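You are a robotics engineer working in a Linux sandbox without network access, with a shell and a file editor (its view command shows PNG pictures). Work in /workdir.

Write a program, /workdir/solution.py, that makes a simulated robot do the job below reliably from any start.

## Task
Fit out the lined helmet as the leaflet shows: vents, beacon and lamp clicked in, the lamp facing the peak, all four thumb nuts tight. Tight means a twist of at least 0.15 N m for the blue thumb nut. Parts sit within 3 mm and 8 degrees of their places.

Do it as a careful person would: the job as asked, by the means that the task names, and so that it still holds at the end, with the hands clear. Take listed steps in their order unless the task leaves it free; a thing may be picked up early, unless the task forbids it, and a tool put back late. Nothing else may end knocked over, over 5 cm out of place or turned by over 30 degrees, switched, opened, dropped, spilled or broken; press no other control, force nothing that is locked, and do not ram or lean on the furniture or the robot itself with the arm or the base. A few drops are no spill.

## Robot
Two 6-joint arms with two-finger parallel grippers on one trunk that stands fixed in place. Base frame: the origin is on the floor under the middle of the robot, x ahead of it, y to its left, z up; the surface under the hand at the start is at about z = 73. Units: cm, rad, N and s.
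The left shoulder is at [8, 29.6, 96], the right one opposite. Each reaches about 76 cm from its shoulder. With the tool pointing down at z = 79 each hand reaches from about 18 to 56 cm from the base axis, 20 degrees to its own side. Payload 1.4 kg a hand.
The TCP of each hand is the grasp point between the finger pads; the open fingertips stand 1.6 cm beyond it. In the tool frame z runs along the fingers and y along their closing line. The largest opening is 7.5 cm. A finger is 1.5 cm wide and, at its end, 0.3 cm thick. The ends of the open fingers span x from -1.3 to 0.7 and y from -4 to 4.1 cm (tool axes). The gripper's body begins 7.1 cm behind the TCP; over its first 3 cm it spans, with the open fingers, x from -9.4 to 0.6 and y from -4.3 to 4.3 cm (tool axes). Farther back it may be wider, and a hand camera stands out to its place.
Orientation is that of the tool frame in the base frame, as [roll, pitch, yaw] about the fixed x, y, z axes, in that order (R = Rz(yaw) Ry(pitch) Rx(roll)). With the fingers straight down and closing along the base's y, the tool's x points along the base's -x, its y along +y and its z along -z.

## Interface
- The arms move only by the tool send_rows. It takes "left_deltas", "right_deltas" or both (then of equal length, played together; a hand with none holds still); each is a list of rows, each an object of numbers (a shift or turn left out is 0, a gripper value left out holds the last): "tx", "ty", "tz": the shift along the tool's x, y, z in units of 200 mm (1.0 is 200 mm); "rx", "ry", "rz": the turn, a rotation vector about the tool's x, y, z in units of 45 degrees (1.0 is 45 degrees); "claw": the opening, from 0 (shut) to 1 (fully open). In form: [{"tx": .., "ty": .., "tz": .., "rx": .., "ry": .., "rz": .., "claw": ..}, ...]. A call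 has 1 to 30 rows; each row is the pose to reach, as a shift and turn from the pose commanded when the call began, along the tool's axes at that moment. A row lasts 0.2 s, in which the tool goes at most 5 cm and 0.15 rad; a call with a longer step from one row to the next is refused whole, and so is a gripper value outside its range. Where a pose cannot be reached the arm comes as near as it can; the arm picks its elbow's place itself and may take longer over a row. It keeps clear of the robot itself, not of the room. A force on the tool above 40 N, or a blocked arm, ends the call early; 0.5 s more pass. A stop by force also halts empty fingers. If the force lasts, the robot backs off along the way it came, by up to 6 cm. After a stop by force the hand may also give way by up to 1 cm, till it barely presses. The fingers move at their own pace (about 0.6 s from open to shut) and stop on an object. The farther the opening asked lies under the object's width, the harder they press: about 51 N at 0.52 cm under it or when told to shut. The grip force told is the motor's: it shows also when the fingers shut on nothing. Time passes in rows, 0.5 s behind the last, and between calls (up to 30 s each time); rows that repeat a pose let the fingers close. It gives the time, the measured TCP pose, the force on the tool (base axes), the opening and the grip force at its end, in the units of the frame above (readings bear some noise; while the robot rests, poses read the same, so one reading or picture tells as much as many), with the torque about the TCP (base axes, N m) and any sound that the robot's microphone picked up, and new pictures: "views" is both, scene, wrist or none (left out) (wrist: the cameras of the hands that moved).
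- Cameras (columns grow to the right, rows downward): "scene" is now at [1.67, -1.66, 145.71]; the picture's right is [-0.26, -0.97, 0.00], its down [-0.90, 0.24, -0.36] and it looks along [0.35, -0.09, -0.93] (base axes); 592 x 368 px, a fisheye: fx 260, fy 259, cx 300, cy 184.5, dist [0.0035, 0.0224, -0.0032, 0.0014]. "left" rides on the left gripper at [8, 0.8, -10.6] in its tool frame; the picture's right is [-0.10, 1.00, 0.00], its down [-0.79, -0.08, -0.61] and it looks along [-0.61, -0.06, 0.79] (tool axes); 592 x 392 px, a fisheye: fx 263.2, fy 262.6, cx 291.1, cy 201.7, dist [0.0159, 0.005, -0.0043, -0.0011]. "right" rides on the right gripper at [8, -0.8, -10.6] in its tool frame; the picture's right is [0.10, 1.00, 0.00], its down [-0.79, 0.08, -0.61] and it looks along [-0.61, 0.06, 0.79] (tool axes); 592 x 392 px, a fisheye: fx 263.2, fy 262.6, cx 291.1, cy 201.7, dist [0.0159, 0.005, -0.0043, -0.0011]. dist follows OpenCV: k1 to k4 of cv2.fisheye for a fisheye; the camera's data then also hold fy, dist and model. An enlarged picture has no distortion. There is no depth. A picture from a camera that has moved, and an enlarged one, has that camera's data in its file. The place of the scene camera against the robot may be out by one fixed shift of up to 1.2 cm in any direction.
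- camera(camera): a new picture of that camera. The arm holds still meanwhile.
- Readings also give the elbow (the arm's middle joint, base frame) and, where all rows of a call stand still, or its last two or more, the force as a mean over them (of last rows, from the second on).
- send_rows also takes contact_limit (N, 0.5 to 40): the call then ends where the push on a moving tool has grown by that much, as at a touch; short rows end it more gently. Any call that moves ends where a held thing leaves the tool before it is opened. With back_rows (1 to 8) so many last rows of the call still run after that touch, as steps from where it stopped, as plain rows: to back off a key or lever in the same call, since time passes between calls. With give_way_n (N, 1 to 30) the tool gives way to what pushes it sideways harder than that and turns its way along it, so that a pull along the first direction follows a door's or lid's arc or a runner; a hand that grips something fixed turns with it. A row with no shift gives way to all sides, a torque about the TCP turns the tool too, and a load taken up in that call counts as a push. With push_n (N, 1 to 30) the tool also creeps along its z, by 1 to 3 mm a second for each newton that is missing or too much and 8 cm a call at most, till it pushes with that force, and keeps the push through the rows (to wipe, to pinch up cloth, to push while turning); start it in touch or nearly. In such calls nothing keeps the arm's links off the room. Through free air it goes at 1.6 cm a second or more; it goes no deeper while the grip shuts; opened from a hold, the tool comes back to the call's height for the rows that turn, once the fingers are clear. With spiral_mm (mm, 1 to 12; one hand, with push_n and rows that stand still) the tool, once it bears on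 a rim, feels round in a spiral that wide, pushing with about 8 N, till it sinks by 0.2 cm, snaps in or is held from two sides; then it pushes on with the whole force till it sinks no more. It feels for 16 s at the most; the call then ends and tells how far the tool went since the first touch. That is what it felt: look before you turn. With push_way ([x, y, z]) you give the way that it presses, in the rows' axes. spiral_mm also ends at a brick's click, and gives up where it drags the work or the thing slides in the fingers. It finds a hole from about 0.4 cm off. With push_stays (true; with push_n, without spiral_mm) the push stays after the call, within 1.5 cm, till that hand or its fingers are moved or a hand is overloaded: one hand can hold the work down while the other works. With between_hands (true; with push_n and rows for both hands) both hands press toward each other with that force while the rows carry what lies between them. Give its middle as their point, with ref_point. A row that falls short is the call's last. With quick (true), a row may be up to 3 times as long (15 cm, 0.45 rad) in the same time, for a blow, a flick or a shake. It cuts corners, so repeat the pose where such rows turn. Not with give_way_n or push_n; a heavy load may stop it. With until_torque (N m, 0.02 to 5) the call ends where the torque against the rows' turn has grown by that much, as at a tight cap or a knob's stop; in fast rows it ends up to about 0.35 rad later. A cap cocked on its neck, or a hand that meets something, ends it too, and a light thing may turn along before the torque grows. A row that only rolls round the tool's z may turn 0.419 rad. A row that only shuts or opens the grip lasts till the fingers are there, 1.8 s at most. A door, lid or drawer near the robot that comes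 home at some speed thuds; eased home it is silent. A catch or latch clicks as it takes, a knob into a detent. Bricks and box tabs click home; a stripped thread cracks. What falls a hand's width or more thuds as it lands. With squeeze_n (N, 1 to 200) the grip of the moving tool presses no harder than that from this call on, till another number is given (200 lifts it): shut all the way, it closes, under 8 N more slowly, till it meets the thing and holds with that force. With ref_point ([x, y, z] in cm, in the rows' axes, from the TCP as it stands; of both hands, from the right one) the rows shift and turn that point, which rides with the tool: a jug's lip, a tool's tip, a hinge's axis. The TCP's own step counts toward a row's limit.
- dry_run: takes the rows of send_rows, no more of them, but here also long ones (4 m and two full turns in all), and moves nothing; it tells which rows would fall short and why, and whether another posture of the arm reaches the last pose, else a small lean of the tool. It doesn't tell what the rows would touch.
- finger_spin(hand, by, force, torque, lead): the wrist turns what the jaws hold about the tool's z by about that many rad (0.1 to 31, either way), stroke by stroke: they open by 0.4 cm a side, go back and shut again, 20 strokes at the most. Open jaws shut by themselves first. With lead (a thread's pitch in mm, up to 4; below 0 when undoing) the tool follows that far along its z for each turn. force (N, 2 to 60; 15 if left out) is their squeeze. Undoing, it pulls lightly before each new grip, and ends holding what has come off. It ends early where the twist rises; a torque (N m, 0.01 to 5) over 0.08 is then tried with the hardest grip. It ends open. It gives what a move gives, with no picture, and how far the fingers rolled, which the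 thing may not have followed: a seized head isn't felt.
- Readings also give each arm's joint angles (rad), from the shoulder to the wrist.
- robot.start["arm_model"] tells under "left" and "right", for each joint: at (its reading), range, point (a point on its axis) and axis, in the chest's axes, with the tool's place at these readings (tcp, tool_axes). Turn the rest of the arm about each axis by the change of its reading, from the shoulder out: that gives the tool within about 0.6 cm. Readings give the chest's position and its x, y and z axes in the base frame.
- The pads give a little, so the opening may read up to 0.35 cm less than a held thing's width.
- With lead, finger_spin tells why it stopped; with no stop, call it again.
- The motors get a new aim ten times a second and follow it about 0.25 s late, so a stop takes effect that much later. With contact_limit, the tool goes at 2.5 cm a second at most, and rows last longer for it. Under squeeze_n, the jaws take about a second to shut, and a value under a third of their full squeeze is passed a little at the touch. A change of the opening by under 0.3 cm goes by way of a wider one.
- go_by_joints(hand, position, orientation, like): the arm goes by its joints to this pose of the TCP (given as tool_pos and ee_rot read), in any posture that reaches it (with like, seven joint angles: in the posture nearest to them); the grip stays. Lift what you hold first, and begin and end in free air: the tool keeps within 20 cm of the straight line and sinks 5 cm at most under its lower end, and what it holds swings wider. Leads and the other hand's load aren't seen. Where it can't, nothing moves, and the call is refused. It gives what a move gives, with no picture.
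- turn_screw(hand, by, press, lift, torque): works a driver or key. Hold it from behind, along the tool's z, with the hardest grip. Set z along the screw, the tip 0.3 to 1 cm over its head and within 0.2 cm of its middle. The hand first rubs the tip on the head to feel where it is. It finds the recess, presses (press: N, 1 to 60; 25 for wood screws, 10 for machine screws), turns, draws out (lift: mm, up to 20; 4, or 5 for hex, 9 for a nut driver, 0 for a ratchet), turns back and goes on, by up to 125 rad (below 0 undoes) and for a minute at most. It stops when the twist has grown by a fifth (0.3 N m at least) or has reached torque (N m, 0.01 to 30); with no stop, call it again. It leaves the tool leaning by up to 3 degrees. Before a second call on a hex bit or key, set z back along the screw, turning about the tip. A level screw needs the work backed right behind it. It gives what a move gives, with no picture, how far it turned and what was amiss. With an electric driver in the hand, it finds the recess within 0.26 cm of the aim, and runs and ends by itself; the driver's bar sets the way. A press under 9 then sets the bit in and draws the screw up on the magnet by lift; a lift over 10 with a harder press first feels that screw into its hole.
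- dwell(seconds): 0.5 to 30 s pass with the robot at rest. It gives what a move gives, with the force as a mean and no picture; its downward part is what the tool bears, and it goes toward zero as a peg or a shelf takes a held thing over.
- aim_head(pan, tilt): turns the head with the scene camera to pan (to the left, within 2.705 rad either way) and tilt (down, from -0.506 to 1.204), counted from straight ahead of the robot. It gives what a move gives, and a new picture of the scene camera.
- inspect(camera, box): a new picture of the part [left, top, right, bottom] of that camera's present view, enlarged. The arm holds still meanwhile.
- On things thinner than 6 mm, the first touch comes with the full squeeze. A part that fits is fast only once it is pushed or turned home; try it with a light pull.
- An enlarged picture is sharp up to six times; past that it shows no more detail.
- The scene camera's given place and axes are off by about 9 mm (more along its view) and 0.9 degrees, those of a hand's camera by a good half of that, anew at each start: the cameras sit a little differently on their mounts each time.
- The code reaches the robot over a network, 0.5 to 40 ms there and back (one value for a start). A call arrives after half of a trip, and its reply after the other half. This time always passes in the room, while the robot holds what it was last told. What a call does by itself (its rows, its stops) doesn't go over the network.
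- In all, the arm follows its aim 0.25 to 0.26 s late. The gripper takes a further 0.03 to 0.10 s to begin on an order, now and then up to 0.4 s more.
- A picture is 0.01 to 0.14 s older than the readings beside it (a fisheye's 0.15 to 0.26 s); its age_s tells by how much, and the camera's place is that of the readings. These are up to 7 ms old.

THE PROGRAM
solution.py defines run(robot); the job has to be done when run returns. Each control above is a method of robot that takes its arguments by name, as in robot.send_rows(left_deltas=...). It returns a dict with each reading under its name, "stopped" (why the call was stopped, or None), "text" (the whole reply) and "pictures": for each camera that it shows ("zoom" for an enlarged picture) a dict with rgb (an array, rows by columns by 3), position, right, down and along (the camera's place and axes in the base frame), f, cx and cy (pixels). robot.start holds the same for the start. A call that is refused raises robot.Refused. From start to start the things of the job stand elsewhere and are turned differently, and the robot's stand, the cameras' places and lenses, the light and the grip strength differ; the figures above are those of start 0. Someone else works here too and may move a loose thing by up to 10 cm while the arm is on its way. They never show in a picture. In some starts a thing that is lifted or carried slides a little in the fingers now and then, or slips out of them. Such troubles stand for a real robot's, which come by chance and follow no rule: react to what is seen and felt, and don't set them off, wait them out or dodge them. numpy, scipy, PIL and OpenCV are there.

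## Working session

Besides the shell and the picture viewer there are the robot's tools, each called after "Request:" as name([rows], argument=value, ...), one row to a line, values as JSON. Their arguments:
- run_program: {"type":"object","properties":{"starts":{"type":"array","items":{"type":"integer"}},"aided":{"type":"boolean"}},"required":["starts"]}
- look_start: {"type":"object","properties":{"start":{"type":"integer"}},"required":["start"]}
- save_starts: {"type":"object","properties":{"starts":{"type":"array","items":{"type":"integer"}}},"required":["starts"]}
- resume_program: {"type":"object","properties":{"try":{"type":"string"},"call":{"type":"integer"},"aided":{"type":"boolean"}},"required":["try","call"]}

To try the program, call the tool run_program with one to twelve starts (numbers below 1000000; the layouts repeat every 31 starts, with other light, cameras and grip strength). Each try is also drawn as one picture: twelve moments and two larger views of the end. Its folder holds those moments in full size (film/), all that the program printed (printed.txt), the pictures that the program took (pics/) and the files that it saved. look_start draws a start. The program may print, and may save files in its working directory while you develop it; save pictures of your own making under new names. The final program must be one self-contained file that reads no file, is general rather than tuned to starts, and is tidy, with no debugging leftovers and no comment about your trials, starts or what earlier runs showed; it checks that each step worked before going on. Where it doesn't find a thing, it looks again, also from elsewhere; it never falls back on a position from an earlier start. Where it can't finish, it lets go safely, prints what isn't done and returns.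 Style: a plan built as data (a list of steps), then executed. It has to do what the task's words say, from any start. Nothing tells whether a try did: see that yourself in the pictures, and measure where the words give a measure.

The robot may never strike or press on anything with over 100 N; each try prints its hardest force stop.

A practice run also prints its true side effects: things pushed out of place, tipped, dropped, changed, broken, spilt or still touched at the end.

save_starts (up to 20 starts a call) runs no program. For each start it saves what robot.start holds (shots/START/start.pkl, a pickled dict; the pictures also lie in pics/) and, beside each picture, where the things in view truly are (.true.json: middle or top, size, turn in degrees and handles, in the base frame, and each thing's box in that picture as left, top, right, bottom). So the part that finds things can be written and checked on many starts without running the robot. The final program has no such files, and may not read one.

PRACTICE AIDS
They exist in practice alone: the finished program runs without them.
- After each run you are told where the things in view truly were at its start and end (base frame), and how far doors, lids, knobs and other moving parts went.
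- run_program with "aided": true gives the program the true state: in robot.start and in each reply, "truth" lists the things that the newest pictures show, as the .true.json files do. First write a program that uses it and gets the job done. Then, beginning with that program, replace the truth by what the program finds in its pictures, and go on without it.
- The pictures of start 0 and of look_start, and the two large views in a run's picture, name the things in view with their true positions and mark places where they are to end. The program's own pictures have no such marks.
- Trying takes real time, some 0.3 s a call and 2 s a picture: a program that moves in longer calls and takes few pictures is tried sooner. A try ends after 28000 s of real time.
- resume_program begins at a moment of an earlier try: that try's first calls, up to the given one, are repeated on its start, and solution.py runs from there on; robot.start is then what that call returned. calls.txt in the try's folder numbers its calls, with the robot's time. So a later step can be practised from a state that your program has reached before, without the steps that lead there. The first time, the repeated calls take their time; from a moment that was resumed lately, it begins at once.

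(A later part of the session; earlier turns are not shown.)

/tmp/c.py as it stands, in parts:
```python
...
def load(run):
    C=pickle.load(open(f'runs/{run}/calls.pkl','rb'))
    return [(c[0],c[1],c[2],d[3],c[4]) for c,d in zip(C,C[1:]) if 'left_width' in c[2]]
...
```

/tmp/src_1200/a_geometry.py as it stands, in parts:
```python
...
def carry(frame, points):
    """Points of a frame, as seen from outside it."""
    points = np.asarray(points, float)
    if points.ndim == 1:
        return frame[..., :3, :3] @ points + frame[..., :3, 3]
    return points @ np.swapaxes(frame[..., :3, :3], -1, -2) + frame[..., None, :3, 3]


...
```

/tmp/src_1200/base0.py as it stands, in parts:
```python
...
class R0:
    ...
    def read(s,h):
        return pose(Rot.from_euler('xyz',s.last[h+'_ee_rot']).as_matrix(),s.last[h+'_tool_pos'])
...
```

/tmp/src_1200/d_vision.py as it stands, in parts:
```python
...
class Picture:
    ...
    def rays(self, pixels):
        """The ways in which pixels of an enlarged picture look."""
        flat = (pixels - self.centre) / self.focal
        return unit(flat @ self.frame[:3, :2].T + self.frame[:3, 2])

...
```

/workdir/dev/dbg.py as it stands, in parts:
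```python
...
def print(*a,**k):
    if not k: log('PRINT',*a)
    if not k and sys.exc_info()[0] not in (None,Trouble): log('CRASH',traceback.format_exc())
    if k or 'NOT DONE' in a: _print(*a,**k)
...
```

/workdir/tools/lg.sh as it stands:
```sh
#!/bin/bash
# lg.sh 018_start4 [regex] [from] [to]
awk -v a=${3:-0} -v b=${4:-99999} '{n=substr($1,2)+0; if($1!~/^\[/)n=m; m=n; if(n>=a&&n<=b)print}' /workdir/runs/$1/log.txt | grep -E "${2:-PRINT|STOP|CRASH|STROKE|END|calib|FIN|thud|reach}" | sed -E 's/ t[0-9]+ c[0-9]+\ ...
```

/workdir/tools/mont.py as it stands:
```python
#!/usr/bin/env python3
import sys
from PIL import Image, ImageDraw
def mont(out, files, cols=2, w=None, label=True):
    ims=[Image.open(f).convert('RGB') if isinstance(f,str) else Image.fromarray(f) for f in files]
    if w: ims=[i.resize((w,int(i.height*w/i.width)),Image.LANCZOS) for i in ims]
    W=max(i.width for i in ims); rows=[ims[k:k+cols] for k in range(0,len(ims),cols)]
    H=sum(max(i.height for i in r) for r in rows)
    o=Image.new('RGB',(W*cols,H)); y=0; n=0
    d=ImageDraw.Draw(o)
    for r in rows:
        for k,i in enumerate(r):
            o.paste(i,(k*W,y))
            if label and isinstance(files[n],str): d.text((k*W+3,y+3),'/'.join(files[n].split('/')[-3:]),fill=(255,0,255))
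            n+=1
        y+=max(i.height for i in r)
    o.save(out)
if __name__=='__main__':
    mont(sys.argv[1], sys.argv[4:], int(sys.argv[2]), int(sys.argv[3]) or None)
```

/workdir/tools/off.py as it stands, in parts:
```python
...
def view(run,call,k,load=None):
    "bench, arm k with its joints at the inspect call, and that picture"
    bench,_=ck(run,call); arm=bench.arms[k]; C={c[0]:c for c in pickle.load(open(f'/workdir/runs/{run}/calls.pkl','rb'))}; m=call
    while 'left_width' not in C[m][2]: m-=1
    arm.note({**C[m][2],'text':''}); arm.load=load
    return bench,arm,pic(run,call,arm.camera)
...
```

View /tmp/m.png

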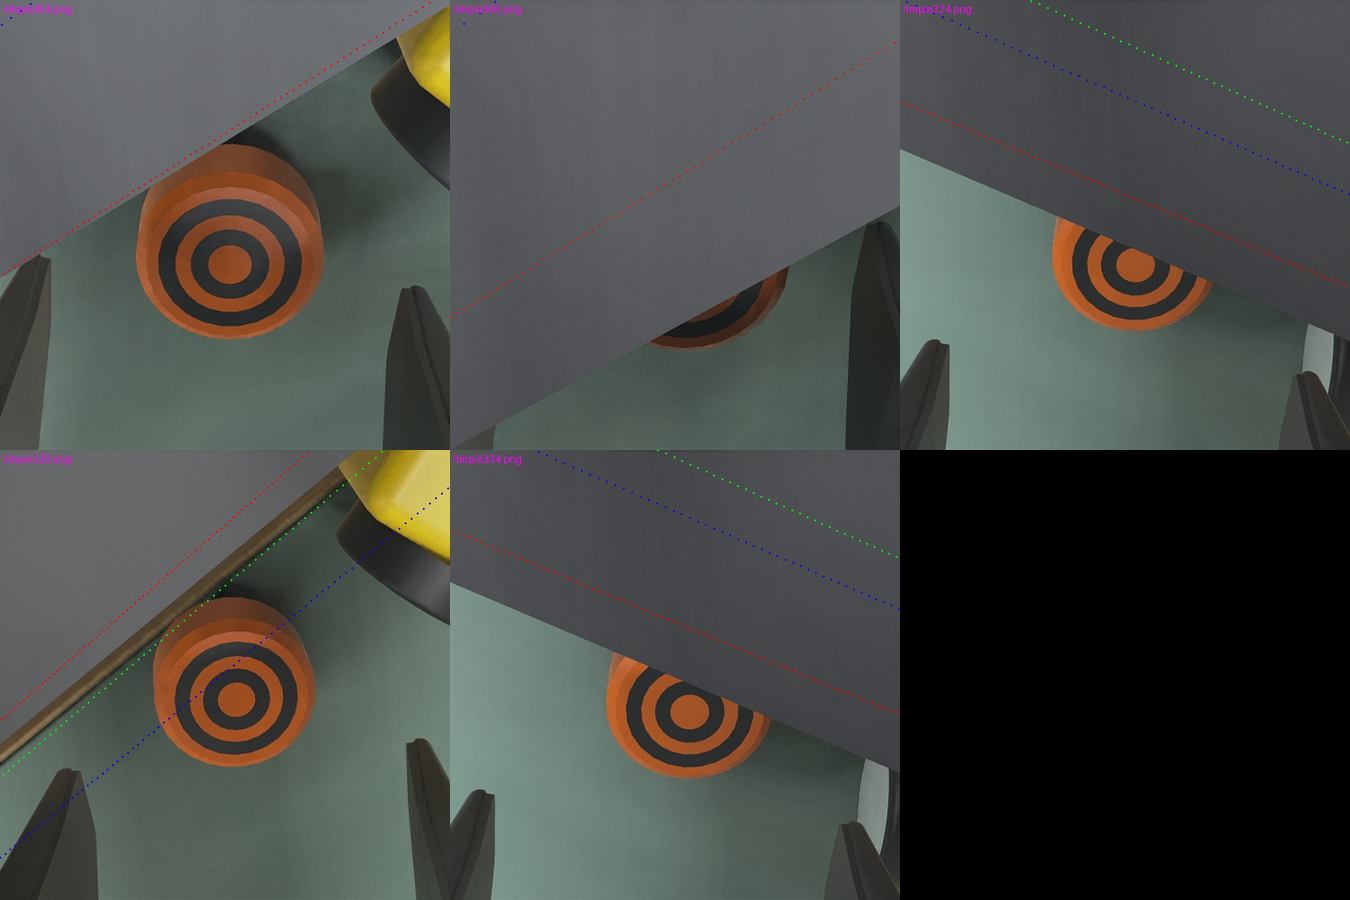

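```bash
cd /workdir; cat > /tmp/s2.py <<'E'
exec(open('/workdir/tools/off.py').read())
D=[(304,1,[(0,278),(440,12)]),(306,1,[(15,440),(445,208)]),(324,1,[(0,149),(440,337)]),(329,0,[(0,308),(340,12)]),(334,1,[(0,132),(440,318)])]
R=[]
for call,k,us in D:
    bench,arm,p=view('028_start229',call,k)
    for u in us: R.append((p.eye,p.rays(np.array(u)*p.size[0]/450),call))
def res(v,skip=329):
    out=[]
    for e,r,c in R:
        if c==skip: continue
        P=e+r*(v[1]-e[2])/r[2]; out.append(P[0]-v[0]-v[2]*(P[1]-20))
    return out
s=least_squares(res,[-21,12.5,0]); print(s.x,np.round(s.fun,2),np.round(res(s.x,0),2))
for a in bench.arms:
    print(a.name,'base edge',carry(a.base,np.array([16,11,85.8])),'stand edge',carry(a.stand,np.array([16,11,85.8])), a.calibration.errors[6:]*1)
print(carry(bench.stand,np.array([16,11,85.8])))
E
python3 /tmp/s2.py; ls shots | head -40 | tr '\n' ' '
```

```text
[-21.45  13.32  -0.01] [-0.02  0.   -0.01  0.01 -0.05 -0.02  0.03  0.06] [-0.02  0.   -0.01  0.01 -0.05 -0.02  0.3   0.26  0.03  0.06]
left base edge [-20.95  20.81  12.97] stand edge [-20.42  21.37  12.64] [ 0.02 -0.02 -0.    0.02 -0.02  0.03  0.11  1.21  2.74  0.01  0.01  0.01  0.01  0.   -0.01]
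right base edge [-22.25  20.82  12.57] stand edge [-22.07  20.9   12.81] [-0.02  0.    0.01 -0.   -0.01  0.04 -1.44  0.7   3.22  0.01 -0.    0.02  0.01 -0.   -0.02]
[-20.41  20.17  10.12]
0 1 10 11 12 13 14 15 2 3 4 5 6 7 8 9 
```

Request:
save_starts(starts=[229,261,230,292,232])

```text
shots/229: start.pkl, pics/000_scene.true.json, pics/000_right.true.json, pics/000_left.true.json
shots/261: start.pkl, pics/000_scene.true.json, pics/000_right.true.json, pics/000_left.true.json
shots/230: start.pkl, pics/000_scene.true.json, pics/000_right.true.json, pics/000_left.true.json
shots/292: start.pkl, pics/000_scene.true.json, pics/000_right.true.json, pics/000_left.true.json
shots/232: start.pkl, pics/000_scene.true.json, pics/000_right.true.json, pics/000_left.true.json
```

```bash
cd /workdir; python3 - <<'E'
import json,pickle
for s in (229,261,230,292,232,12,13):
    t=json.load(open(f'shots/{s}/pics/000_scene.true.json'))
    T=t if isinstance(t,list) else t.get('things',t)
    st=pickle.load(open(f'shots/{s}/start.pkl','rb'))
    print(s,[ {k:v for k,v in x.items() if k in('name','middle','top','turn')} for x in T if 'helmet' in str(x.get('name',''))][:1], st['chest position'], st['chest axes'])
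print(st.keys()); print(st['arm_model'])
E
```

```text
229 [{'name': 'helmet peak'}] [-0.01, 0.0, 95.99] [[1.0, 0.0, 0.0], [0.0, 1.0, 0.0], [0.0, 0.0, 1.0]]
261 [{'name': 'helmet peak'}] [0.03, -0.0, 96.0] [[1.0, 0.0, 0.0], [0.0, 1.0, 0.0], [0.0, 0.0, 1.0]]
230 [{'name': 'helmet peak'}] [0.0, -0.01, 96.0] [[1.0, 0.0, 0.0], [0.0, 1.0, 0.0], [0.0, 0.0, 1.0]]
292 [{'name': 'helmet peak'}] [-0.02, -0.01, 95.98] [[1.0, 0.0, 0.0], [0.0, 1.0, 0.0], [0.0, 0.0, 1.0]]
232 [{'name': 'helmet peak'}] [0.01, 0.0, 96.01] [[1.0, 0.0, 0.0], [0.0, 1.0, 0.0], [0.0, 0.0, 1.0]]
12 [{'name': 'helmet peak'}] [0.0, -0.01, 96.01] [[1.0, 0.0, 0.0], [0.0, 1.0, 0.0], [0.0, 0.0, 1.0]]
13 [{'name': 'helmet peak'}] [-0.01, 0.0, 96.0] [[1.0, 0.0, 0.0], [0.0, 1.0, 0.0], [0.0, 0.0, 1.0]]
dict_keys(['stopped', 'text', 't', 'left_tool_pos', 'left_ee_rot', 'left_ft_force', 'left_torque', 'left_width', 'left_finger_force', 'left_joint angles', 'left_elbow', 'right_tool_pos', 'right_ee_rot', 'right_ft_force', 'right_torque', 'right_width', 'right_finger_force', 'right_joint angles', 'right_elbow', 'chest position', 'chest axes', 'head pan, tilt', 'pictures', 'arm_model'])
{'left': {'at': [-0.15307, 0.11816, 0.0, 1.52786, 1.49592, 1.57603, -0.15987], 'range': [[-2.58309, 3.01942], [-1.53589, 2.05949], [0.0, 0.0], [0.03491, 3.05433], [-1.53589, 1.53589], [0.03491, 3.10669], [-2.05949, 2.05949]], 'point': [[6.0, 30.0, -4.09], [7.98, 30.3, 0.0], [7.98, 30.3, 0.0], [11.05, 30.78, 26.22], [35.64, 34.57, 30.36], [39.54, 35.18, 22.96], [35.64, 34.59, 19.43]], 'axis': [[0.0, 0.0, -1.0], [-0.1525, 0.9883, 0.0], [0.0, 0.0, 0.0], [-0.1525, 0.9883, 0.0], [-0.1525, 0.9883, 0.0], [0.9883, 0.1525, -0.0003], [0.0011, -0.0052, 1.0]], 'slides': [False, False, False, False, False, False, False], 'tcp': [31.22, 34.69, 6.33], 'tool_axes':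 [[-1.0, 0.0067, 0.0012], [0.0067, 1.0, 0.0052], [-0.0011, 0.0052, -1.0]]}, 'right': {'at': [-0.00384, 0.46897, 0.0, 1.62839, 1.04179, 1.57446, -0.00349], 'range': [[-2.58309, 3.01942], [-1.53589, 2.05949], [0.0, 0.0], [0.03491, 3.05433], [-1.53589, 1.53589], [0.03491, 3.10669], [-2.05949, 2.05949]], 'point': [[6.0, -30.0, -4.09], [8.0, -30.01, 0.0], [8.0, -30.01, 0.0], [19.93, -30.05, 23.55], [44.13, -30.14, 16.42], [48.1, -30.16, 9.03], [44.16, -30.16, 5.49]], 'axis': [[0.0, 0.0, 1.0], [0.0038, 1.0, 0.0], [0.0, 0.0, 0.0], [0.0038, 1.0, 0.0], [0.0038, 1.0, 0.0], [-1.0, 0.0038, -0.0024], [0.0024, -0.0037, -1.0]], 'slides': [False, False, False, False, False, False, False], 'tcp': [39.79, -30.21, -7.62], 'tool_axes': [[-1.0, 0.0003, -0.0024], [0.0003, 1.0, -0.0037], [0.0024, -0.0037, -1.0]]}}
```

```bash
cd /workdir; python3 - <<'E'
import json,pickle
for s in (229,261,230,292,232,12,13):
    t=json.load(open(f'shots/{s}/pics/000_scene.true.json'))
    T=t if isinstance(t,list) else t.get('things',t)
    print(s,[ {k:v for k,v in x.items() if k not in('box',)} for x in T if 'lined' in str(x.get('name','')) or x['name']=='helmet' or 'board' in x['name']][:2])
print([x['name'] for x in T])
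E
cat src/g_plan.py
```

```text
229 [{'name': 'lined helmet', 'centre': [37.5, -10.0, 81.9], 'size': [27.0, 21.6, 15.4], 'yaw': -90.0, 'tilt': 0, 'foot_top_z': [74.2, 89.6]}, {'name': 'helmet kit board', 'centre': [35.0, -12.0, 74.4], 'size': [76.0, 30.0, 2.8], 'yaw': -90.0, 'tilt': 0, 'foot_top_z': [73.0, 75.8]}]
261 [{'name': 'lined helmet', 'centre': [37.5, 10.0, 81.9], 'size': [27.0, 21.6, 15.4], 'yaw': -90.0, 'tilt': 0, 'foot_top_z': [74.2, 89.6]}, {'name': 'helmet kit board', 'centre': [35.0, 8.0, 74.4], 'size': [76.0, 30.0, 2.8], 'yaw': -90.0, 'tilt': 0, 'foot_top_z': [73.0, 75.8]}]
230 [{'name': 'lined helmet', 'centre': [37.5, 10.0, 81.9], 'size': [27.0, 21.6, 15.4], 'yaw': -90.0, 'tilt': 0, 'foot_top_z': [74.2, 89.6]}, {'name': 'helmet kit board', 'centre': [35.0, 8.0, 74.4], 'size': [76.0, 30.0, 2.8], 'yaw': -90.0, 'tilt': 0, 'foot_top_z': [73.0, 75.8]}]
292 [{'name': 'lined helmet', 'centre': [37.5, 10.0, 81.9], 'size': [27.0, 21.6, 15.4], 'yaw': -90.0, 'tilt': 0, 'foot_top_z': [74.2, 89.6]}, {'name': 'helmet kit board', 'centre': [35.0, 8.0, 74.4], 'size': [76.0, 30.0, 2.8], 'yaw': -90.0, 'tilt': 0, 'foot_top_z': [73.0, 75.8]}]
232 [{'name': 'lined helmet', 'centre': [37.5, 0.0, 81.9], 'size': [27.0, 21.6, 15.4], 'yaw': -90.0, 'tilt': 0, 'foot_top_z': [74.2, 89.6]}, {'name': 'helmet kit board', 'centre': [35.0, -2.0, 74.4], 'size': [76.0, 30.0, 2.8], 'yaw': -90.0, 'tilt': 0, 'foot_top_z': [73.0, 75.8]}]
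12 [{'name': 'lined helmet', 'centre': [37.5, -10.0, 81.9], 'size': [27.0, 21.6, 15.4], 'yaw': -90.0, 'tilt': 0, 'foot_top_z': [74.2, 89.6]}, {'name': 'helmet kit board', 'centre': [35.0, -12.0, 74.4], 'size': [76.0, 30.0, 2.8], 'yaw': -90.0, 'tilt': 0, 'foot_top_z': [73.0, 75.8]}]
13 [{'name': 'lined helmet', 'centre': [37.5, 10.0, 81.9], 'size': [27.0, 21.6, 15.4], 'yaw': -90.0, 'tilt': 0, 'foot_top_z': [74.2, 89.6]}, {'name': 'helmet kit board', 'centre': [35.0, 8.0, 74.4], 'size': [76.0, 30.0, 2.8], 'yaw': -90.0, 'tilt': 0, 'foot_top_z': [73.0, 75.8]}]
['lamp rail', 'helmet peak', 'vent plug', 'vent plug', 'vent plug', 'vent plug', 'red beacon', 'blue thumb nut', 'blue thumb nut', 'blue thumb nut', 'blue thumb nut', 'helmet lamp', 'lined helmet', 'helmet leaflet', 'helmet kit board']
# ---------------------------------------------------------------------------- choosing grasps

TIP_CORNERS = np.array([(x, 0, FINGER[0][0]) for x in FINGER[0][1:3]])
SNUG, AMPLE = 0.6, 1.8
REGRASP_COST = 3
SEAT_LEANS = np.array([0, 2, 5, 8])
STROKE_STEP = 7.5
RUN_UP = 0.5


@dataclass(eq=False)
class Seat:
    """A part's place on the helmet, and how far the part goes down from where it first can touch."""
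    frame: np.ndarray
    depth: float


@dataclass
class Transfer:
    """One pick and place: the tool's pose in the part, and the part's pose on the bench or at last on its seat."""
    thing: Thing
    arm: Arm
    grasp: np.ndarray
    width: float
    target: np.ndarray
    is_last: bool
    cost: float


@dataclass
class Shove:
    """One push along the bench: where the tool starts, and which way and how far the part goes."""
    arm: Arm
    tool: np.ndarray
    way: np.ndarray
    length: float
    cost: float


@cache
def grasps(kind):
    """The tool's poses in a part, by grasp and spin, with the grips that they use."""
    found = {}
    for number, grip in enumerate(kind.grips):
        ahead = np.cross(grip.closing, Y if grip.closing is X else X)
        for side, pitch in product((1, -1), range(0, 360, 5)):
            closing = side * grip.closing
            turn = np.c_[np.cross(closing, ahead), closing, ahead] @ about(Y, pitch)
            place, tips = np.array(grip.centre, float), (TIP_CORNERS - PAD) @ turn[2]
            place -= grip.short * turn[:, 2]
            if turn[2, 2] < -0.3:
                place[2] = max(place[2], grip.band[0] - tips.min())
            elif turn[2, 2] > 0.3:
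                place[2] = min(place[2], grip.band[1] - tips.max())
            tool = pose(place, turn) @ pose(-PAD)
            points, radii = hand_balls(grip.width + SNUG)
            if clearances(kind.shape, carry(tool, points), radii, 1).min() > 0.1:
                found.setdefault((number, *(turn[2] if kind.is_round else turn).round(3).ravel()), (tool, grip))
    tools, grips = zip(*found.values())
    return pose(turn=kind.spins) @ np.array(tools)[:, None], grips


def way_back(tool):
    """The way by which the hand comes to the bench and leaves it."""
    return unit(Z - tool[..., :3, 2])


def awkwardness(arm, tools, widths, retreat, obstacles=None):
    """How near poses of the tool come to the arm's limits and to obstacles; infinite where it fails."""
    q, slack = arm.solve(np.array([tools, shifted(tools, retreat)]))
    slack = slack.min(0)
    cost = np.where(slack > 0.06, 2 * ramp(slack, 0.35, 0.06) ** 2 + 0.5 * angle(tools[:, :3, 2], -Z) ** 2, np.inf)
    for tool in arm.shunned:
        is_near = norm((tools - tool)[:, :3, 3], axis=1) < 2.5
        cost += 2.5 * is_near * ramp(norm((tools - tool)[:, :3, :3], axis=(1, 2)), 1.4, 0.4)
    if obstacles is not None:
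        for angles, spare, least in ((q[0], SNUG, 0.1), (q.mean(0), SNUG, 0.1), (q[1], SNUG, 0.1), (q[0], AMPLE, -9)):
            open_ = np.flatnonzero(np.isfinite(cost))
            room = arm.room(angles[open_], widths[open_] + spare, obstacles, 0.5, caution=3) if len(open_) else 0
            cost[open_] += np.where(room > least, 0.7 * ramp(room, 0.5, max(least, -0.2)), np.inf)
    return cost


def sockets_in_view(arm, tools, widths):
    """How many of the helmet's sockets the hand's camera sees past the fingers."""
    eye = arm.mount[:3, 3]
    sights = carry(inv(tools), [(x, y, SOCKET_HEIGHT) for x, y, _ in SOCKETS]) - eye
    _, y, z = np.moveaxis(eye + sights * (0.6 - eye[0]) / np.minimum(sights[..., :1], -0.1), -1, 0)
    return ((z > 3) | (z > -5) & (np.abs(y) > widths[:, None] / 2 + 1.5 - 0.45 * z)).sum(1)


def grasp_costs(arm, kind, frames, obstacles=None, seat=None):
    """The cost of each grasp and spin of a part, at poses that differ only in place and heading."""
    tools, grips = grasps(kind)
    widths = np.array([grip.width for grip in grips])
    down = tools[..., :3, :3].swapaxes(-1, -2) @ -frames[0, 2, :3]
    usable = (down[..., 2] > 0.5) & (np.abs(down[..., 1]) < (0.7 if obstacles else 0.4))
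    grasp, spin = np.nonzero(usable & np.array([[grip.fits or seat is None] for grip in grips]))
    placed = (frames[:, None] @ tools[grasp, spin]).reshape(-1, 4, 4)
    retreat = 4 * way_back(placed) if seat is None else (seat.depth + 1.2) * Z
    cost = awkwardness(arm, placed, np.tile(widths[grasp], len(frames)), retreat, obstacles)
    cost += 4 * placed[:, 2, 1] ** 2 + np.tile(np.array([grip.cost for grip in grips])[grasp], len(frames))
    if seat is not None:
        rise = np.arcsin(unit(carry(placed, arm.mount[:3, 3]) - frames[0, :3, 3])[:, 2])
        cost += 10 * ramp(rise, 40 * DEG, 10 * DEG) ** 2 + np.where(rise > 10 * DEG, 0, np.inf)
        cost += 1.5 * kind.is_round * ramp(rise, 60 * DEG, 80 * DEG)
        cost += 6 * ramp(sockets_in_view(arm, placed, widths[grasp]), 4, 0) ** 3
    costs = np.full((len(frames), *usable.shape), np.inf)
    costs[:, grasp, spin] = cost.reshape(len(frames), -1)
    return costs


def free_places(bench, thing):
    """Points of the bench, well away from its edges, where a part may be set down to be taken anew."""
    points = np.array(list(product(np.arange(-15, 13, 2.5), np.arange(-52.5, 50, 2.5), [0.0])))
    points[:, 2] = floor_under(points)
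    size = min(thing.kind.radius, 3)
    floors = floor_under(points[:, None] + (size + 0.9) * circle(8))
    points = points[(floors == points[:, 2:]).all(1) & (points[:, 2] <= BOARD_TOP)]
    room = clearances(neighbours(bench, thing), points + 0.7 * Z, size, thing.kind.radius + 1)
    places = []
    for number in np.argsort(norm(points, axis=1) / 100 - room - points[:, 2]):
        if room[number] > 1.2 and all(norm(points[number] - place) > 8 for place in places):
            places.append(points[number])
    return places[:20]


def neighbours(bench, thing):
    return bench.others(thing) + PEGS + SURFACES[2:] + HELMET[:1] + [bench.leaflet]


def lies_free(bench, thing, frame):
    """Whether a part at a pose would lie on one level and clear of everything else."""
    points = carry(frame, thing.kind.hull.points)
    return np.ptp(floor_under(points)) == 0 and clearances(neighbours(bench, thing), points, 0).min() > 1


def grasp_table(bench, thing, frames, seat=None):
    """The costs of holding a part at some poses, clear of obstacles: by pose, by arm and grasp, and by spin."""
    return np.hstack([grasp_costs(arm.holding(None), thing.kind, frames, bench.obstacles(arm, thing, parked=True), seat)
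                      for arm in bench.arms])


def plan_chain(bench, thing, ends, targets=None):
    """The first transfer of the cheapest chain to a good hold on a part; its cost is infinite if there is none.

    The ends tell by arm and grasp what it costs to end with that hold, the targets where the tool then goes.
    """
    kind, (tools, grips) = thing.kind, grasps(thing.kind)
    by_spin = grasp_table(bench, thing, thing.frame[None])[0]
    take, places = by_spin.min(1), free_places(bench, thing)

    def transfer(column, target, is_last, cost):
        arm, grasp = divmod(column, len(grips))
        tool = tools[grasp, by_spin[column].argmin()]
        return Transfer(thing, bench.arms[arm], tool, grips[grasp].width, target @ inv(tool), is_last, cost)

    column = (take + ends).argmin()
    best = transfer(column, np.eye(4) if targets is None else targets[column], True, (take + ends).min())
    if places and best.cost > take.min() + REGRASP_COST + ends.min():
        groups = [np.array([kind.lying(turn, place) for turn in kind.headings(rest, 30) for place in places])
                  for rest in kind.rests]
        frames, spins = np.concatenate(groups), {}
        table = np.block([[grasp_costs(arm, kind, group).min(2) for arm in bench.arms] for group in groups]) + 0.6
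        if kind.radius > 3:
            table[[not lies_free(bench, thing, frame) for frame in frames]] = np.inf
        for _ in range(120):
            onward = ends
            for _ in range(3):
                by_way_of = table + REGRASP_COST + (table + onward).min(1, keepdims=True)
                onward = np.minimum(onward, by_way_of.min(0))
            number, column = np.unravel_index((take + by_way_of).argmin(), table.shape)
            cost = take[column] + by_way_of[number, column]
            if cost >= best.cost:
                break
            if number in spins:
                return transfer(column, frames[number] @ tools[column % len(grips), spins[number][column]], False, cost)
            checked = grasp_table(bench, thing, frames[[number]])[0]
            table[number], spins[number] = checked.min(1), checked.argmin(1)
    return best


def plan_seating(bench, thing, seat):
    """The first transfer toward a seat. If that is hard to reach, the part may lean some degrees toward the robot."""
    frames = nudged(seat.frame, np.outer(SEAT_LEANS, np.r_[0, 0, 0, -DEG * Y]))
    costs = np.hstack([grasp_table(bench, thing, bench.helmet @ frame[None], seat)[0] + lean
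                       for frame, lean in zip(frames, SEAT_LEANS)])
    tools = np.hstack([frame @ np.tile(grasps(thing.kind)[0], (2, 1, 1, 1)) for frame in frames])
    return plan_chain(bench, thing, costs.min(1), tools[np.arange(len(costs)), costs.argmin(1)])


def choose_transfer(bench, kind, plan):
    """The transfer of the handiest part of a kind. Those by the helmet go first, before more is in their way."""
    things = bench.lying_about(kind)
    near = [thing for thing in things if abs(thing.middle[1]) < 22]
    behind = [thing for thing in near if thing.middle[0] > 0]
    return min(map(plan, behind or near or things), key=lambda transfer: transfer.cost)


def plan_hold(bench, thing, seat):
    """The best hold on a part that stands in its seat, a little higher than to pick it up."""
    (tools, grips), costs = grasps(thing.kind), grasp_table(bench, thing, bench.helmet @ seat.frame[None], seat)
    arm, grasp, spin = np.unravel_index(costs.argmin(), (2, *tools.shape[:2]))
    if np.isinf(costs.min()):
        raise Trouble(f"no hand can press the {thing.kind.name}")
    return bench.arms[arm], shifted(tools[grasp, spin], 0.2 * Z), grips[grasp].width


def plan_stroke(bench, nut, seat):
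    """The arm that best turns a nut on its stud, and the tool's poses in the nut through one clockwise stroke."""
    tools, choices = grasps(NUT)[0], []
    costs = grasp_table(bench, nut, bench.helmet @ seat.frame[None], seat)[0]
    for count in range(2, 10):
        windows = np.arange(len(ROUND))[:, None] - np.arange(count)
        total = costs[:, windows].mean(2) + 0.3 * costs[:, windows].max(2) + 8 / (count - 1)
        choices.append((total.min(), count, *np.unravel_index(total.argmin(), (2, *tools.shape[:2]))))
    cost, count, arm, grasp, first = min(choices)
    if np.isinf(cost):
        raise Trouble("no hand can turn the thumb nut")
    return bench.arms[arm], pose(turn=about(Z, np.arange(2 * count - 1) * -STROKE_STEP)) @ tools[grasp, first]


# ---------------------------------------------------------------------------- choosing shoves

def take_costs(bench, thing, shifts=np.zeros((1, 3))):
    """How hard a part would be to take if it were shifted by so much."""
    return grasp_table(bench, thing, shifted(thing.frame, shifts)).min((1, 2))


def free_run(bench, thing, way):
    """How far a part can slide one way before it meets something or an edge."""
    points, lengths = carry(thing.frame, thing.kind.hull.points[::3]), np.arange(0, 22, 0.25)
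    floor = floor_under(thing.middle)
    around = neighbours(bench, thing) + WALLS + [solid for solid in SURFACES if solid.bounds[1][2] > floor]
    room = clearances(around, points + lengths[:, None, None] * way, 0, 1).min(1)
    free = (room > min(room[0], 0) - 0.05) & (floor_under(thing.middle + np.outer(lengths + 0.7, way)) == floor)
    return lengths[np.minimum.accumulate(free)].max(initial=0)


def ways_out(bench, thing):
    """Shifts that would make a part clearly easier to take even if it strays a little, each with its cost."""
    enough, found = take_costs(bench, thing)[0] - 1, []
    for way in circle(12):
        run = free_run(bench, thing, way)
        lengths = np.minimum(run, [length for length in (0, 1, 2, 3.2, 4.8, 7, 10, 14, 20) if run >= 0.75 * length])
        costs = take_costs(bench, thing, np.outer(lengths, way)) + lengths / 8
        choices = [(take_costs(bench, thing, length * way + 0.35 * circle(3)).clip(0, 7).mean() + length / 8, length)
                   for cost, length in sorted(zip(costs, lengths))[:2] if cost < enough]
        found += [(cost, length * way) for cost, length in sorted(choices)[:1] if cost < enough]
    return sorted(found, key=lambda aim: aim[0])


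def touching(thing, way, probe, height, turns):
    """Poses of the tool at which some of its points touch a part from behind, and how poorly each would push."""
    axes, under = np.c_[way, np.cross(Z, way), Z], np.r_[thing.middle[:2], floor_under(thing.middle)]
    part = (carry(thing.frame, thing.kind.points) - under) @ axes
    ahead, aside, up = np.moveaxis(probe @ (np.swapaxes(turns, 1, 2) @ axes), -1, 0)
    lift = height - up.min(1)
    low, lowest = (up + lift[:, None] < max(level, height + 0.4) for level in (part[:, 2].max(), 0))
    front, foot = (np.where(some, ahead, -np.inf).max(1) for some in (low, lowest))
    face = low & (ahead > front[:, None] - 0.25)
    left, right = np.where(face, aside, -np.inf).max(1), np.where(face, aside, np.inf).min(1)
    places = under + np.c_[part[:, 0].min() - front, -(left + right) / 2, lift] @ axes.T
    return pose(places, turns), 2 * ramp(left - right, 3, 0.3) ** 2 + 3 * ramp(front - foot, 0.2, 1.2)


def way_up(tool, way):
    """The way by which the hand leaves the bench without catching a part that it has pushed."""
    back = way_back(tool)
    return 3 * unit(back - np.multiply.outer(np.maximum(back @ way, 0), way))


def best_shove(bench, arm, load, thing, shift):
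    """Searches the turns of the tool for the best one to shove a part with; the cost is infinite if none does."""
    way, obstacles = unit(shift), bench.obstacles(arm, but=thing, parked=True)
    opening, height = (RAKE_GRIP.width, 0.6) if load else (0, 0.4)
    finger = np.linspace(FINGER_POINTS[:24], FINGER_POINTS[6:30], 3, endpoint=False).reshape(-1, 3) + Y * opening / 2
    probe = np.concatenate([finger, finger * (1, -1, 1), *([carry(load.frame, load.kind.samples)] if load else [])])
    turns = Rotation.random(6000, random_state=RANDOM).as_matrix()
    turns = turns[turns[:, 2, 2] < -0.2]
    for spread in (0.12, 0.06, 0.03, 0.015, 0):
        tools, costs = touching(thing, way, probe, height, turns)
        tools = shifted(tools, np.array([-RUN_UP * way, shift])[:, None])
        q, slack = arm.solve(np.r_[tools, shifted(tools, way_up(tools, way))])
        slack, room = slack.min(0), np.full(len(turns), -9.0)
        some = np.argsort(-np.minimum(slack, 0.1), kind="stable")[:500]
        room[some] = arm.holding(load).room(q[:, some], opening, obstacles, height, caution=3).min(0)
        fault = np.maximum(0.06 - slack, 0) * 5 + np.maximum(0.1 - room, 0)
        costs += ramp(slack, 0.3, 0.06) + 1.5 * ramp(room, height, 0.1) + 50 * fault + 9 * (fault > 0)
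        best = np.argsort(costs)[:15]
        turns = np.r_[turns[best], rot(RANDOM.normal(0, spread, (150, 3))) @ turns[np.tile(best, 10)]]
    return Shove(arm, tools[0, best[0]], way, norm(shift), np.inf if fault[best[0]] else costs[best[0]])


def plan_shove(bench, thing, aims, hands):
    """The best first shove on one of the ways out, by one of some pairs of an arm and its load."""
    best = Shove(None, None, None, 0, np.inf)
    for (cost, shift), (arm, load), share in product(aims, hands, (1, 0.3)):
        handicap = cost - aims[0][0] + 2 * (share < 1)
        if handicap < best.cost:
            shove = best_shove(bench, arm, load, thing, unit(shift) * min(norm(shift), share * (5 if load else 3)))
            shove.cost += handicap
            best = min(best, shove, key=lambda shove: shove.cost)
    return best


def rake_costs(bench, thing, aims):
    """By arm and grasp, how poorly the rail would shove a part if it stuck out ahead of the fingers."""
    tools, grips = grasps(RAIL)
    costs = np.full((2, len(grips)), np.inf)
    for (side, arm), pitch in product(enumerate(bench.arms), (35, 45)):
        chosen = np.isclose(tools[:, 0, 0, 2], np.sin(pitch * DEG)) & (tools[:, 0, 2, 2] < 0) & (tools[:, 0, 0, 0] < 0)
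        for grasp in np.flatnonzero(chosen & [grip is RAKE_GRIP for grip in grips]):
            costs[side, grasp] = plan_shove(bench, thing, aims, [(arm, Thing(RAIL, inv(tools[grasp, 0])))]).cost
    return costs.ravel()
```

```bash
cd /workdir; W=170 tools/lg.sh 028_start292 . 570 625 | grep -v still | head -60; echo; W=170 tools/lg.sh 028_start292 . 1262 1280 | grep -v still; grep -h "out of reach" runs/028_*/log.txt | grep TEXT | cut -c1-220
```

```text
[574] locate nut [-18.66 7.69 .53] tilt 12 yaw 169 sup .94 n134 o180
[574] PLAN nut [-18.72 7.7 .89] tilt 12 yaw 16 left w2.2 cost 7.5 pitch -10->-20 REST nut [-15. 0. 1.95] tilt 0 yaw -105
[574] vantage [2.44 .13 1.7 -1.61 1.84 5.04]
[578] locate nut [-18.75 7.72 .68] tilt 2 yaw 2 sup .70 n138 o181
[578] PLAN nut [-18.76 7.72 .75] tilt 0 yaw 16 right w2.2 cost 7.9 pitch -0->-0 REST nut [-15. 0. 1.95] tilt 0 yaw 120
[579] vantage [.12 -5.4 11.83 19.76 34.15 14.53]
[583] locate nut [-19.15 7.77 .56] tilt 2 yaw 1 sup .82 n103 o182
[584] TEXT ["right hand out of reach, approached as far as the arm can: row 10 (row 10: the arm would meet the robot's body; short by .7 cm and .017 rad)"]
[584] PRINT screw the rail's rear nut tight: the right arm was stopped: out of reach
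[591] helmet [.16 -.11 -.01 -0. .03 -.09] sup .96 n524 o183
[594] PLAN nut [-19.15 7.71 .75] tilt 0 yaw 16 left w2.2 cost 7.6 pitch -20->-20 REST nut [-15. -0. 1.95] tilt 0 yaw -120
[594] vantage [.21 -.03 .36 -.98 1.19 -1.21]
[598] locate nut [-18.87 7.72 .59] tilt 5 yaw 1 sup .94 n142 o184
[598] PLAN nut [-18.89 7.71 .75] tilt 0 yaw 16 left w2.3 cost 9.0 pitch -15->31 REST nut [-15. 30. 2.25] tilt 48 yaw 79
[598] vantage [.85 .79 .95 -7.38 10.93 10.19]
[602] locate nut [-18.76 7.65 .44] tilt 4 yaw 128 sup .90 n141 o185
[606] refit [0. 0. 0. 0. 0. 0.] sup .00 n0 o186
[608] refit [0. 0. 0. 0. 0. 0.] sup .00 n0 o187
[609] STOP stopped in row 5 (left hand): the force on the tool passed its limit at 40 N (the readings are from after the stop); the commanded pose is now the measured one
[609] PRINT screw the rail's rear nut tight: the left arm was stopped: stopped in row 5 (left hand): the force on the tool passed its limit at 40 N (the readings are from
[616] helmet [-0. -0. -.01 -0. .03 -0.] sup .96 n524 o188
[620] locate nut [-18.77 7.74 .67] tilt 0 yaw -4 sup .68 n46 o189
[621] locate nut [-18.7 7.9 .68] tilt 15 yaw -135 sup .69 n55 o190
[621] PLAN nut [-18.75 7.84 .92] tilt 15 yaw -135 right w2.3 cost 11.9 pitch -2->-5 REST nut [-15. -20. 1.95] tilt 0 yaw -150
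[621] vantage [1.01 .67 4.88 -.78 7.69 -17.5]
[625] locate nut [-18.83 7.89 .87] tilt 1 yaw 8 sup .65 n123 o191
[625] PLAN nut [-18.81 7.87 .75] tilt 0 yaw -135 left w2.3 cost 11.5 pitch -15->31 REST nut [-15. 30. 2.25] tilt 48 yaw -60

[1263] refit [0. 0. 0. 0. -0. 0.] sup .85 n150 o348
[1263] refit [-.01 .02 -.02 -.16 -2.14 -.1] sup .90 n150 o349
[1269] grip [2.5] {} 2.56
[1270] grip [4.2] {} 4.16
[1272] PLAN nut [-15. -20. 1.95] tilt 0 yaw -75 left w2.2 cost .5 pitch 5->5 seat nut [-3.8 -9. 14.95] tilt 0 yaw -90
[1274] TEXT ["left hand out of reach, approached as far as the arm can: row 25 (row 25: the arm would meet the robot's body; short by .9 cm and .017 rad)"]
[1274] PRINT screw the peak's near nut tight: the left arm was stopped: out of reach
[1280] helmet [0. -0. -.01 -0. .03 -0.] sup .94 n708 o350
[354 t566 c138] TEXT ["right hand out of reach, approached as far as the arm can: row 3 (row 3: the arm would meet the robot's body; short by 0.6 cm and 0.0 rad)"]
[373 t594 c143] TEXT ["right hand out of reach, approached as far as the arm can: row 4 (row 4: the arm would meet the robot's body; short by 0.6 cm and 0.0 rad)"]
[584 t943 c239] TEXT ["right hand out of reach, approached as far as the arm can: row 10 (row 10: the arm would meet the robot's body; short by 0.7 cm and 0.017 rad)"]
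[1274 t2086 c326] TEXT ["left hand out of reach, approached as far as the arm can: row 25 (row 25: the arm would meet the robot's body; short by 0.9 cm and 0.017 rad)"]
```

```bash
cd /workdir; W=170 tools/lg.sh 028_start261 . 900 1100 | grep -v still | head -120
```

```text
[908] helmet [-0. .1 -.04 .03 -0. -.28] sup .88 n566 o253
[908] refit [0. .01 -.15 -.92 .39 .05] sup .83 n53 o254
[908] measure nut [3.8 -9. 14.25] tilt 1 tw 5 4 5 6 5 4 10 -1 5 6 3 4 6 5 3 4
[924] helmet [-.01 -.07 -.09 -.07 -.03 .23] sup .87 n559 o255
[924] refit [0. 0. -.03 -.56 -.34 -.07] sup .84 n53 o256
[924] measure nut [3.81 -9.01 14.22] tilt 1 tw 3 3 5 6 9 8 5 7
[936] helmet [.02 .07 -.06 .05 .12 -.14] sup .95 n482 o257
[936] refit [-0. -.01 -.01 -.17 -.35 -.46] sup .82 n70 o258
[936] measure nut [3.8 -9.01 14.21] tilt 0 tw 18 21 31 37
[936] END tw 
[936] STEP screw the peak's near nut tight
[936] PLAN nut [-20.59 -38.18 .72] tilt 0 yaw -14 right w2.2 cost 3.1 pitch -30->-30 seat nut [-3.8 -9. 14.95] tilt 0 yaw 150
[937] vantage [.22 -.05 -.19 -.27 1.09 -1.21]
[941] locate nut [-20.77 -38.41 .61] tilt 1 yaw -8 sup .92 n119 o259
[943] refit [.03 .02 -0. -0. .02 0.] sup .24 n88 o260
[945] refit [.03 .02 0. -0. .18 .03] sup .24 n89 o261
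[946] PRINT screw the peak's near nut tight: the nut is not where it was
[952] helmet [-.06 -.05 -.01 0. .03 -.09] sup .94 n709 o262
[955] SEARCH ['nut']
[956] helmet [-0. -0. -.01 0. .03 0.] sup .94 n709 o263
[977] locate nut [-21.04 -38.5 .56] tilt 0 yaw 11 sup .91 n88 o264
[977] PLAN nut [-21.01 -38.25 .74] tilt 0 yaw 11 right w2.2 cost 5.9 pitch -30->-30 seat nut [-3.8 -9. 14.95] tilt 0 yaw 180
[978] vantage [.71 .8 1.42 -3.06 10.53 1.4]
[982] locate nut [-20.75 -38.4 .77] tilt 1 yaw 21 sup .86 n139 o265
[986] refit [.23 .43 .01 -0. 0. .03] sup .08 n67 o266
[988] refit [.23 .44 .08 -.04 .02 .31] sup .07 n68 o267
[989] PRINT screw the peak's near nut tight: the nut is not where it was
[996] helmet [0. -0. -.01 0. .03 -0.] sup .94 n709 o268
[999] SEARCH ['nut']
[1000] helmet [-0. 0. -.01 0. .03 0.] sup .94 n709 o269
[1021] locate nut [-20.79 -38.51 .46] tilt 0 yaw -1 sup .90 n87 o270
[1021] PLAN nut [-20.71 -38.06 .72] tilt 0 yaw -1 right w2.2 cost 8.2 pitch -30->-30 seat nut [-3.8 -9. 14.95] tilt 0 yaw 165
[1022] vantage [.71 .5 1.23 -5.29 2.99 -.5]
[1026] locate nut [-20.8 -38.36 .67] tilt 1 yaw 5 sup .92 n122 o271
[1030] refit [-.01 -.05 -0. -0. .01 -0.] sup .16 n64 o272
[1032] refit [.12 .41 .05 -.04 .01 .05] sup .06 n74 o273
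[1033] PRINT screw the peak's near nut tight: the nut is not where it was
[1039] helmet [0. -0. -.01 0. .04 -0.] sup .94 n709 o274
[1042] SEARCH ['nut']
[1043] helmet [-0. 0. -.01 0. .03 0.] sup .94 n709 o275
[1065] locate nut [-21.04 -38.7 .52] tilt 0 yaw 3 sup .80 n84 o276
[1065] PLAN nut [-20.93 -38.43 .74] tilt 0 yaw 3 right w2.2 cost 10.9 pitch -30->-30 seat nut [-3.8 -9. 14.95] tilt 0 yaw 150
[1066] vantage [1.94 .47 .83 -7.52 13. 14.03]
[1070] locate nut [-20.68 -38.34 .88] tilt 0 yaw 10 sup .80 n140 o277
[1075] refit [.01 -.05 -.02 -0. .03 -0.] sup .41 n118 o278
[1077] refit [.04 -.02 -.27 -.03 .31 .03] sup .42 n117 o279
[1079] refit [0. 0. 0. 0. 0. 0.] sup .00 n42 o280
[1081] refit [0. 0. 0. 0. 0. 0.] sup .00 n42 o281
[1082] PRINT screw the peak's near nut tight: the nut is not where it was
[1082] PRINT NOT DONE screw the peak's near nut tight
[1082] STEP clear the hands
[1087] STEP click in the lamp, facing the peak
[1087] PLAN lamp [15.52 32.15 1.9] tilt 0 yaw -86 left w3.4 cost .1 pitch 5->5 seat lamp [0. -.2 16.88] tilt 0 yaw -90
[1092] locate lamp [15.5 32.43 1.95] tilt 0 yaw -86 sup .89 n91 o282
[1092] learn left [15.52 32.15 1.9] err [-.02 .28 .05] after [-.02 .26 .03] rms .05
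[1094] refit [-.01 -.02 -.09 -.01 .02 .04] sup .81 n101 o283
[1096] refit [.05 -.22 -.05 -.04 -.1 -.06] sup .82 n100 o284
[1097] inch [.13 -.12 -.06] got [.19 -.13 -.19]
[1098] refit [.04 -.05 -.04 -.04 -.09 -.23] sup .84 n99 o285
[1099] grip [0] {'squeeze': 12} 3.36
[1100] grip [0] {} 3.33
```

```bash
cd /workdir/runs/; python3 ../tools/mont.py /tmp/m.png 5 300 028_start261/o{259,260,265,266,271,272,277,278,280}.jpg 028_start292/o{180,181,182,184,185,186,187,189,190,191}.jpg; cd ..; W=170 tools/lg.sh 028_start292 . 545 573 | grep -v still; W=170 tools/lg.sh 028_start292 . 626 700 | grep -v still | head -50
```

```text
[550] locate nut [-18.6 4.93 .81] tilt 0 yaw 22 sup .85 n127 o177
[550] SHOVE? nut [-18.62 4.93 .75] tilt 0 yaw 16 [('l', False), ('r', False)] [0. 10. 4.78] [-1.6 2.77 4.8] right [0. 3. 0.] z [-.35 .36 -.87] cost 1.7
[551] grip [0] {} .0
[552] vantage [-.19 .08 .9 -.51 .19 0.]
[556] locate nut [-18.87 5.03 .63] tilt 1 yaw 29 sup .70 n114 o178
[559] SHOVING [-.02 -.11 -.1 .04 .11 .03] F [2.5 1.8 0.] s559
[560] SHOVING [-.06 -.05 .27 .02 .22 .03] F [-.9 -3.1 .6] s560
[564] vantage [.32 .27 .91 1.29 .02 .54]
[568] locate nut [-18.82 7.85 .82] tilt 4 yaw 9 sup .81 n107 o179
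[568] SHOVE? nut [-18.85 7.92 .76] tilt 0 yaw 16 [('l', False), ('r', False)] cost inf
[568] PLAN nut [-18.85 7.92 .76] tilt 0 yaw 16 left w2.3 cost 9.0 pitch -15->31 REST nut [-15. 30. 2.25] tilt 48 yaw 79
[569] vantage [1.38 -.46 3.42 4.18 5.41 -1.79]
[626] vantage [1.07 -.11 -.04 -2.05 7.15 3.62]
[630] locate nut [-18.83 7.67 .61] tilt 2 yaw -1 sup .73 n147 o192
[634] refit [0. 0. 0. 0. 0. 0.] sup .00 n0 o193
[636] refit [0. 0. 0. 0. 0. 0.] sup .00 n0 o194
[637] inch [.24 -.1 -.18] got [-.03 -.13 -.03]
[638] refit [0. 0. 0. 0. 0. 0.] sup .00 n0 o195
[639] inch [.27 .03 -.15] got [.02 .03 -.03]
[640] refit [0. 0. 0. 0. 0. 0.] sup .00 n0 o196
[641] grip [0] {'squeeze': 12} 2.1
[642] grip [0] {} 2.03
[645] refit [0. 0. 0. 0. 0. 0.] sup .00 n0 o197
[645] refit [0. 0. 0. 0. 0. 0.] sup .00 n0 o198
[645] refit [1.47 -1.35 .73 0. -60. 0.] sup .00 n0 o199
[645] refit [1.47 -1.35 .73 -0. -30. -0.] sup .00 n0 o200
[645] refit [1.47 -1.35 .73 0. 0. 0.] sup .00 n0 o201
[645] refit [1.47 -1.35 .73 0. 30. 0.] sup .00 n0 o202
[651] grip [2.5] {} 2.42
[652] grip [4.] {} 4.02
[654] PLAN nut [-.91 -42.44 .75] tilt 0 yaw -5 right w2.2 cost 2.3 pitch 30->30 seat nut [0. 4.2 16.45] tilt 0 yaw 135
[654] PLAN nut [-16.43 -27.43 1.95] tilt 0 yaw 116 left w2.2 cost .8 pitch -5->-5 seat nut [-0. 4.2 16.45] tilt 0 yaw 165
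[654] PLAN nut [-21.03 -38.37 .73] tilt 0 yaw -22 right w2.2 cost 4.8 pitch -30->-30 seat nut [-0. 4.2 16.45] tilt 0 yaw -75
[654] PLAN nut [-15. 30. 2.25] tilt 48 yaw -60 left w2.2 cost .9 pitch -28->20 seat nut [-0. 4.2 16.45] tilt 0 yaw -90
[659] locate nut [-16.48 -27.64 1.88] tilt 0 yaw 118 sup .89 n127 o203
[659] learn left [-16.43 -27.43 1.95] err [-.05 -.21 -.07] after [-.04 -.19 -.06] rms .053
[661] refit [0. 0. 0. 0. 0. 0.] sup .00 n0 o204
[663] refit [0. 0. 0. 0. 0. 0.] sup .00 n0 o205
[664] grip [0] {'squeeze': 12} 2.11
[665] grip [0] {} 2.06
[668] refit [-0. 0. -0. 0. 0. 0.] sup .08 n122 o206
[668] refit [-.3 -.03 -.25 .11 -1.43 .03] sup .45 n125 o207
[668] refit [.36 .09 -1.19 1.56 -24.7 1.56] sup .52 n159 o208
[668] refit [.37 .1 -1.19 1.23 -24.14 1.21] sup .50 n160 o209
[668] refit [.31 .08 -1.16 2.05 -26.43 .99] sup .55 n162 o210
[668] refit [-.29 -.03 -.27 .5 -.14 -.15] sup .56 n119 o211
[671] refit [-0. -0. -0. -0. 0. -0.] sup .59 n119 o212
[671] refit [.04 .01 -.06 .3 -1.42 .05] sup .62 n121 o213
[671] refit [.59 .1 -.88 2.87 -24.96 .59] sup .58 n160 o214
[671] refit [.6 .1 -.89 3.37 -24.89 1.4] sup .59 n161 o215
[671] refit [.04 -0. -.06 1.26 -1.96 .18] sup .62 n121 o216
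[671] refit [1.53 .22 -2.56 -5.6 54.82 7.21] sup .28 n161 o217
[673] helmet [.12 .02 0. -.09 -.05 .22] sup .97 n680 o218
[673] offset [.02 .04 -1.42] F [1.6 -.4 .6]
[674] inch [.1 .02 0.] got [.07 .13 -.18]
[675] helmet [-.03 0. -.08 -.06 -.02 -.1] sup .97 n685 o219
[675] offset [-.07 -.08 -1.32] F [1.5 -.1 .3]
[676] inch [0. -.11 0.] got [-.02 -.12 .09]
[677] helmet [-.04 -.04 -.05 -.06 -.01 -.07] sup .97 n685 o220
[677] offset [-.08 -0. -1.37] F [.8 -.1 -.5]
[678] inch [-.13 .04 -.82] got [-.01 .08 -.77]
[679] helmet [.04 .05 -.07 -.04 -.03 .09] sup .97 n680 o221
```

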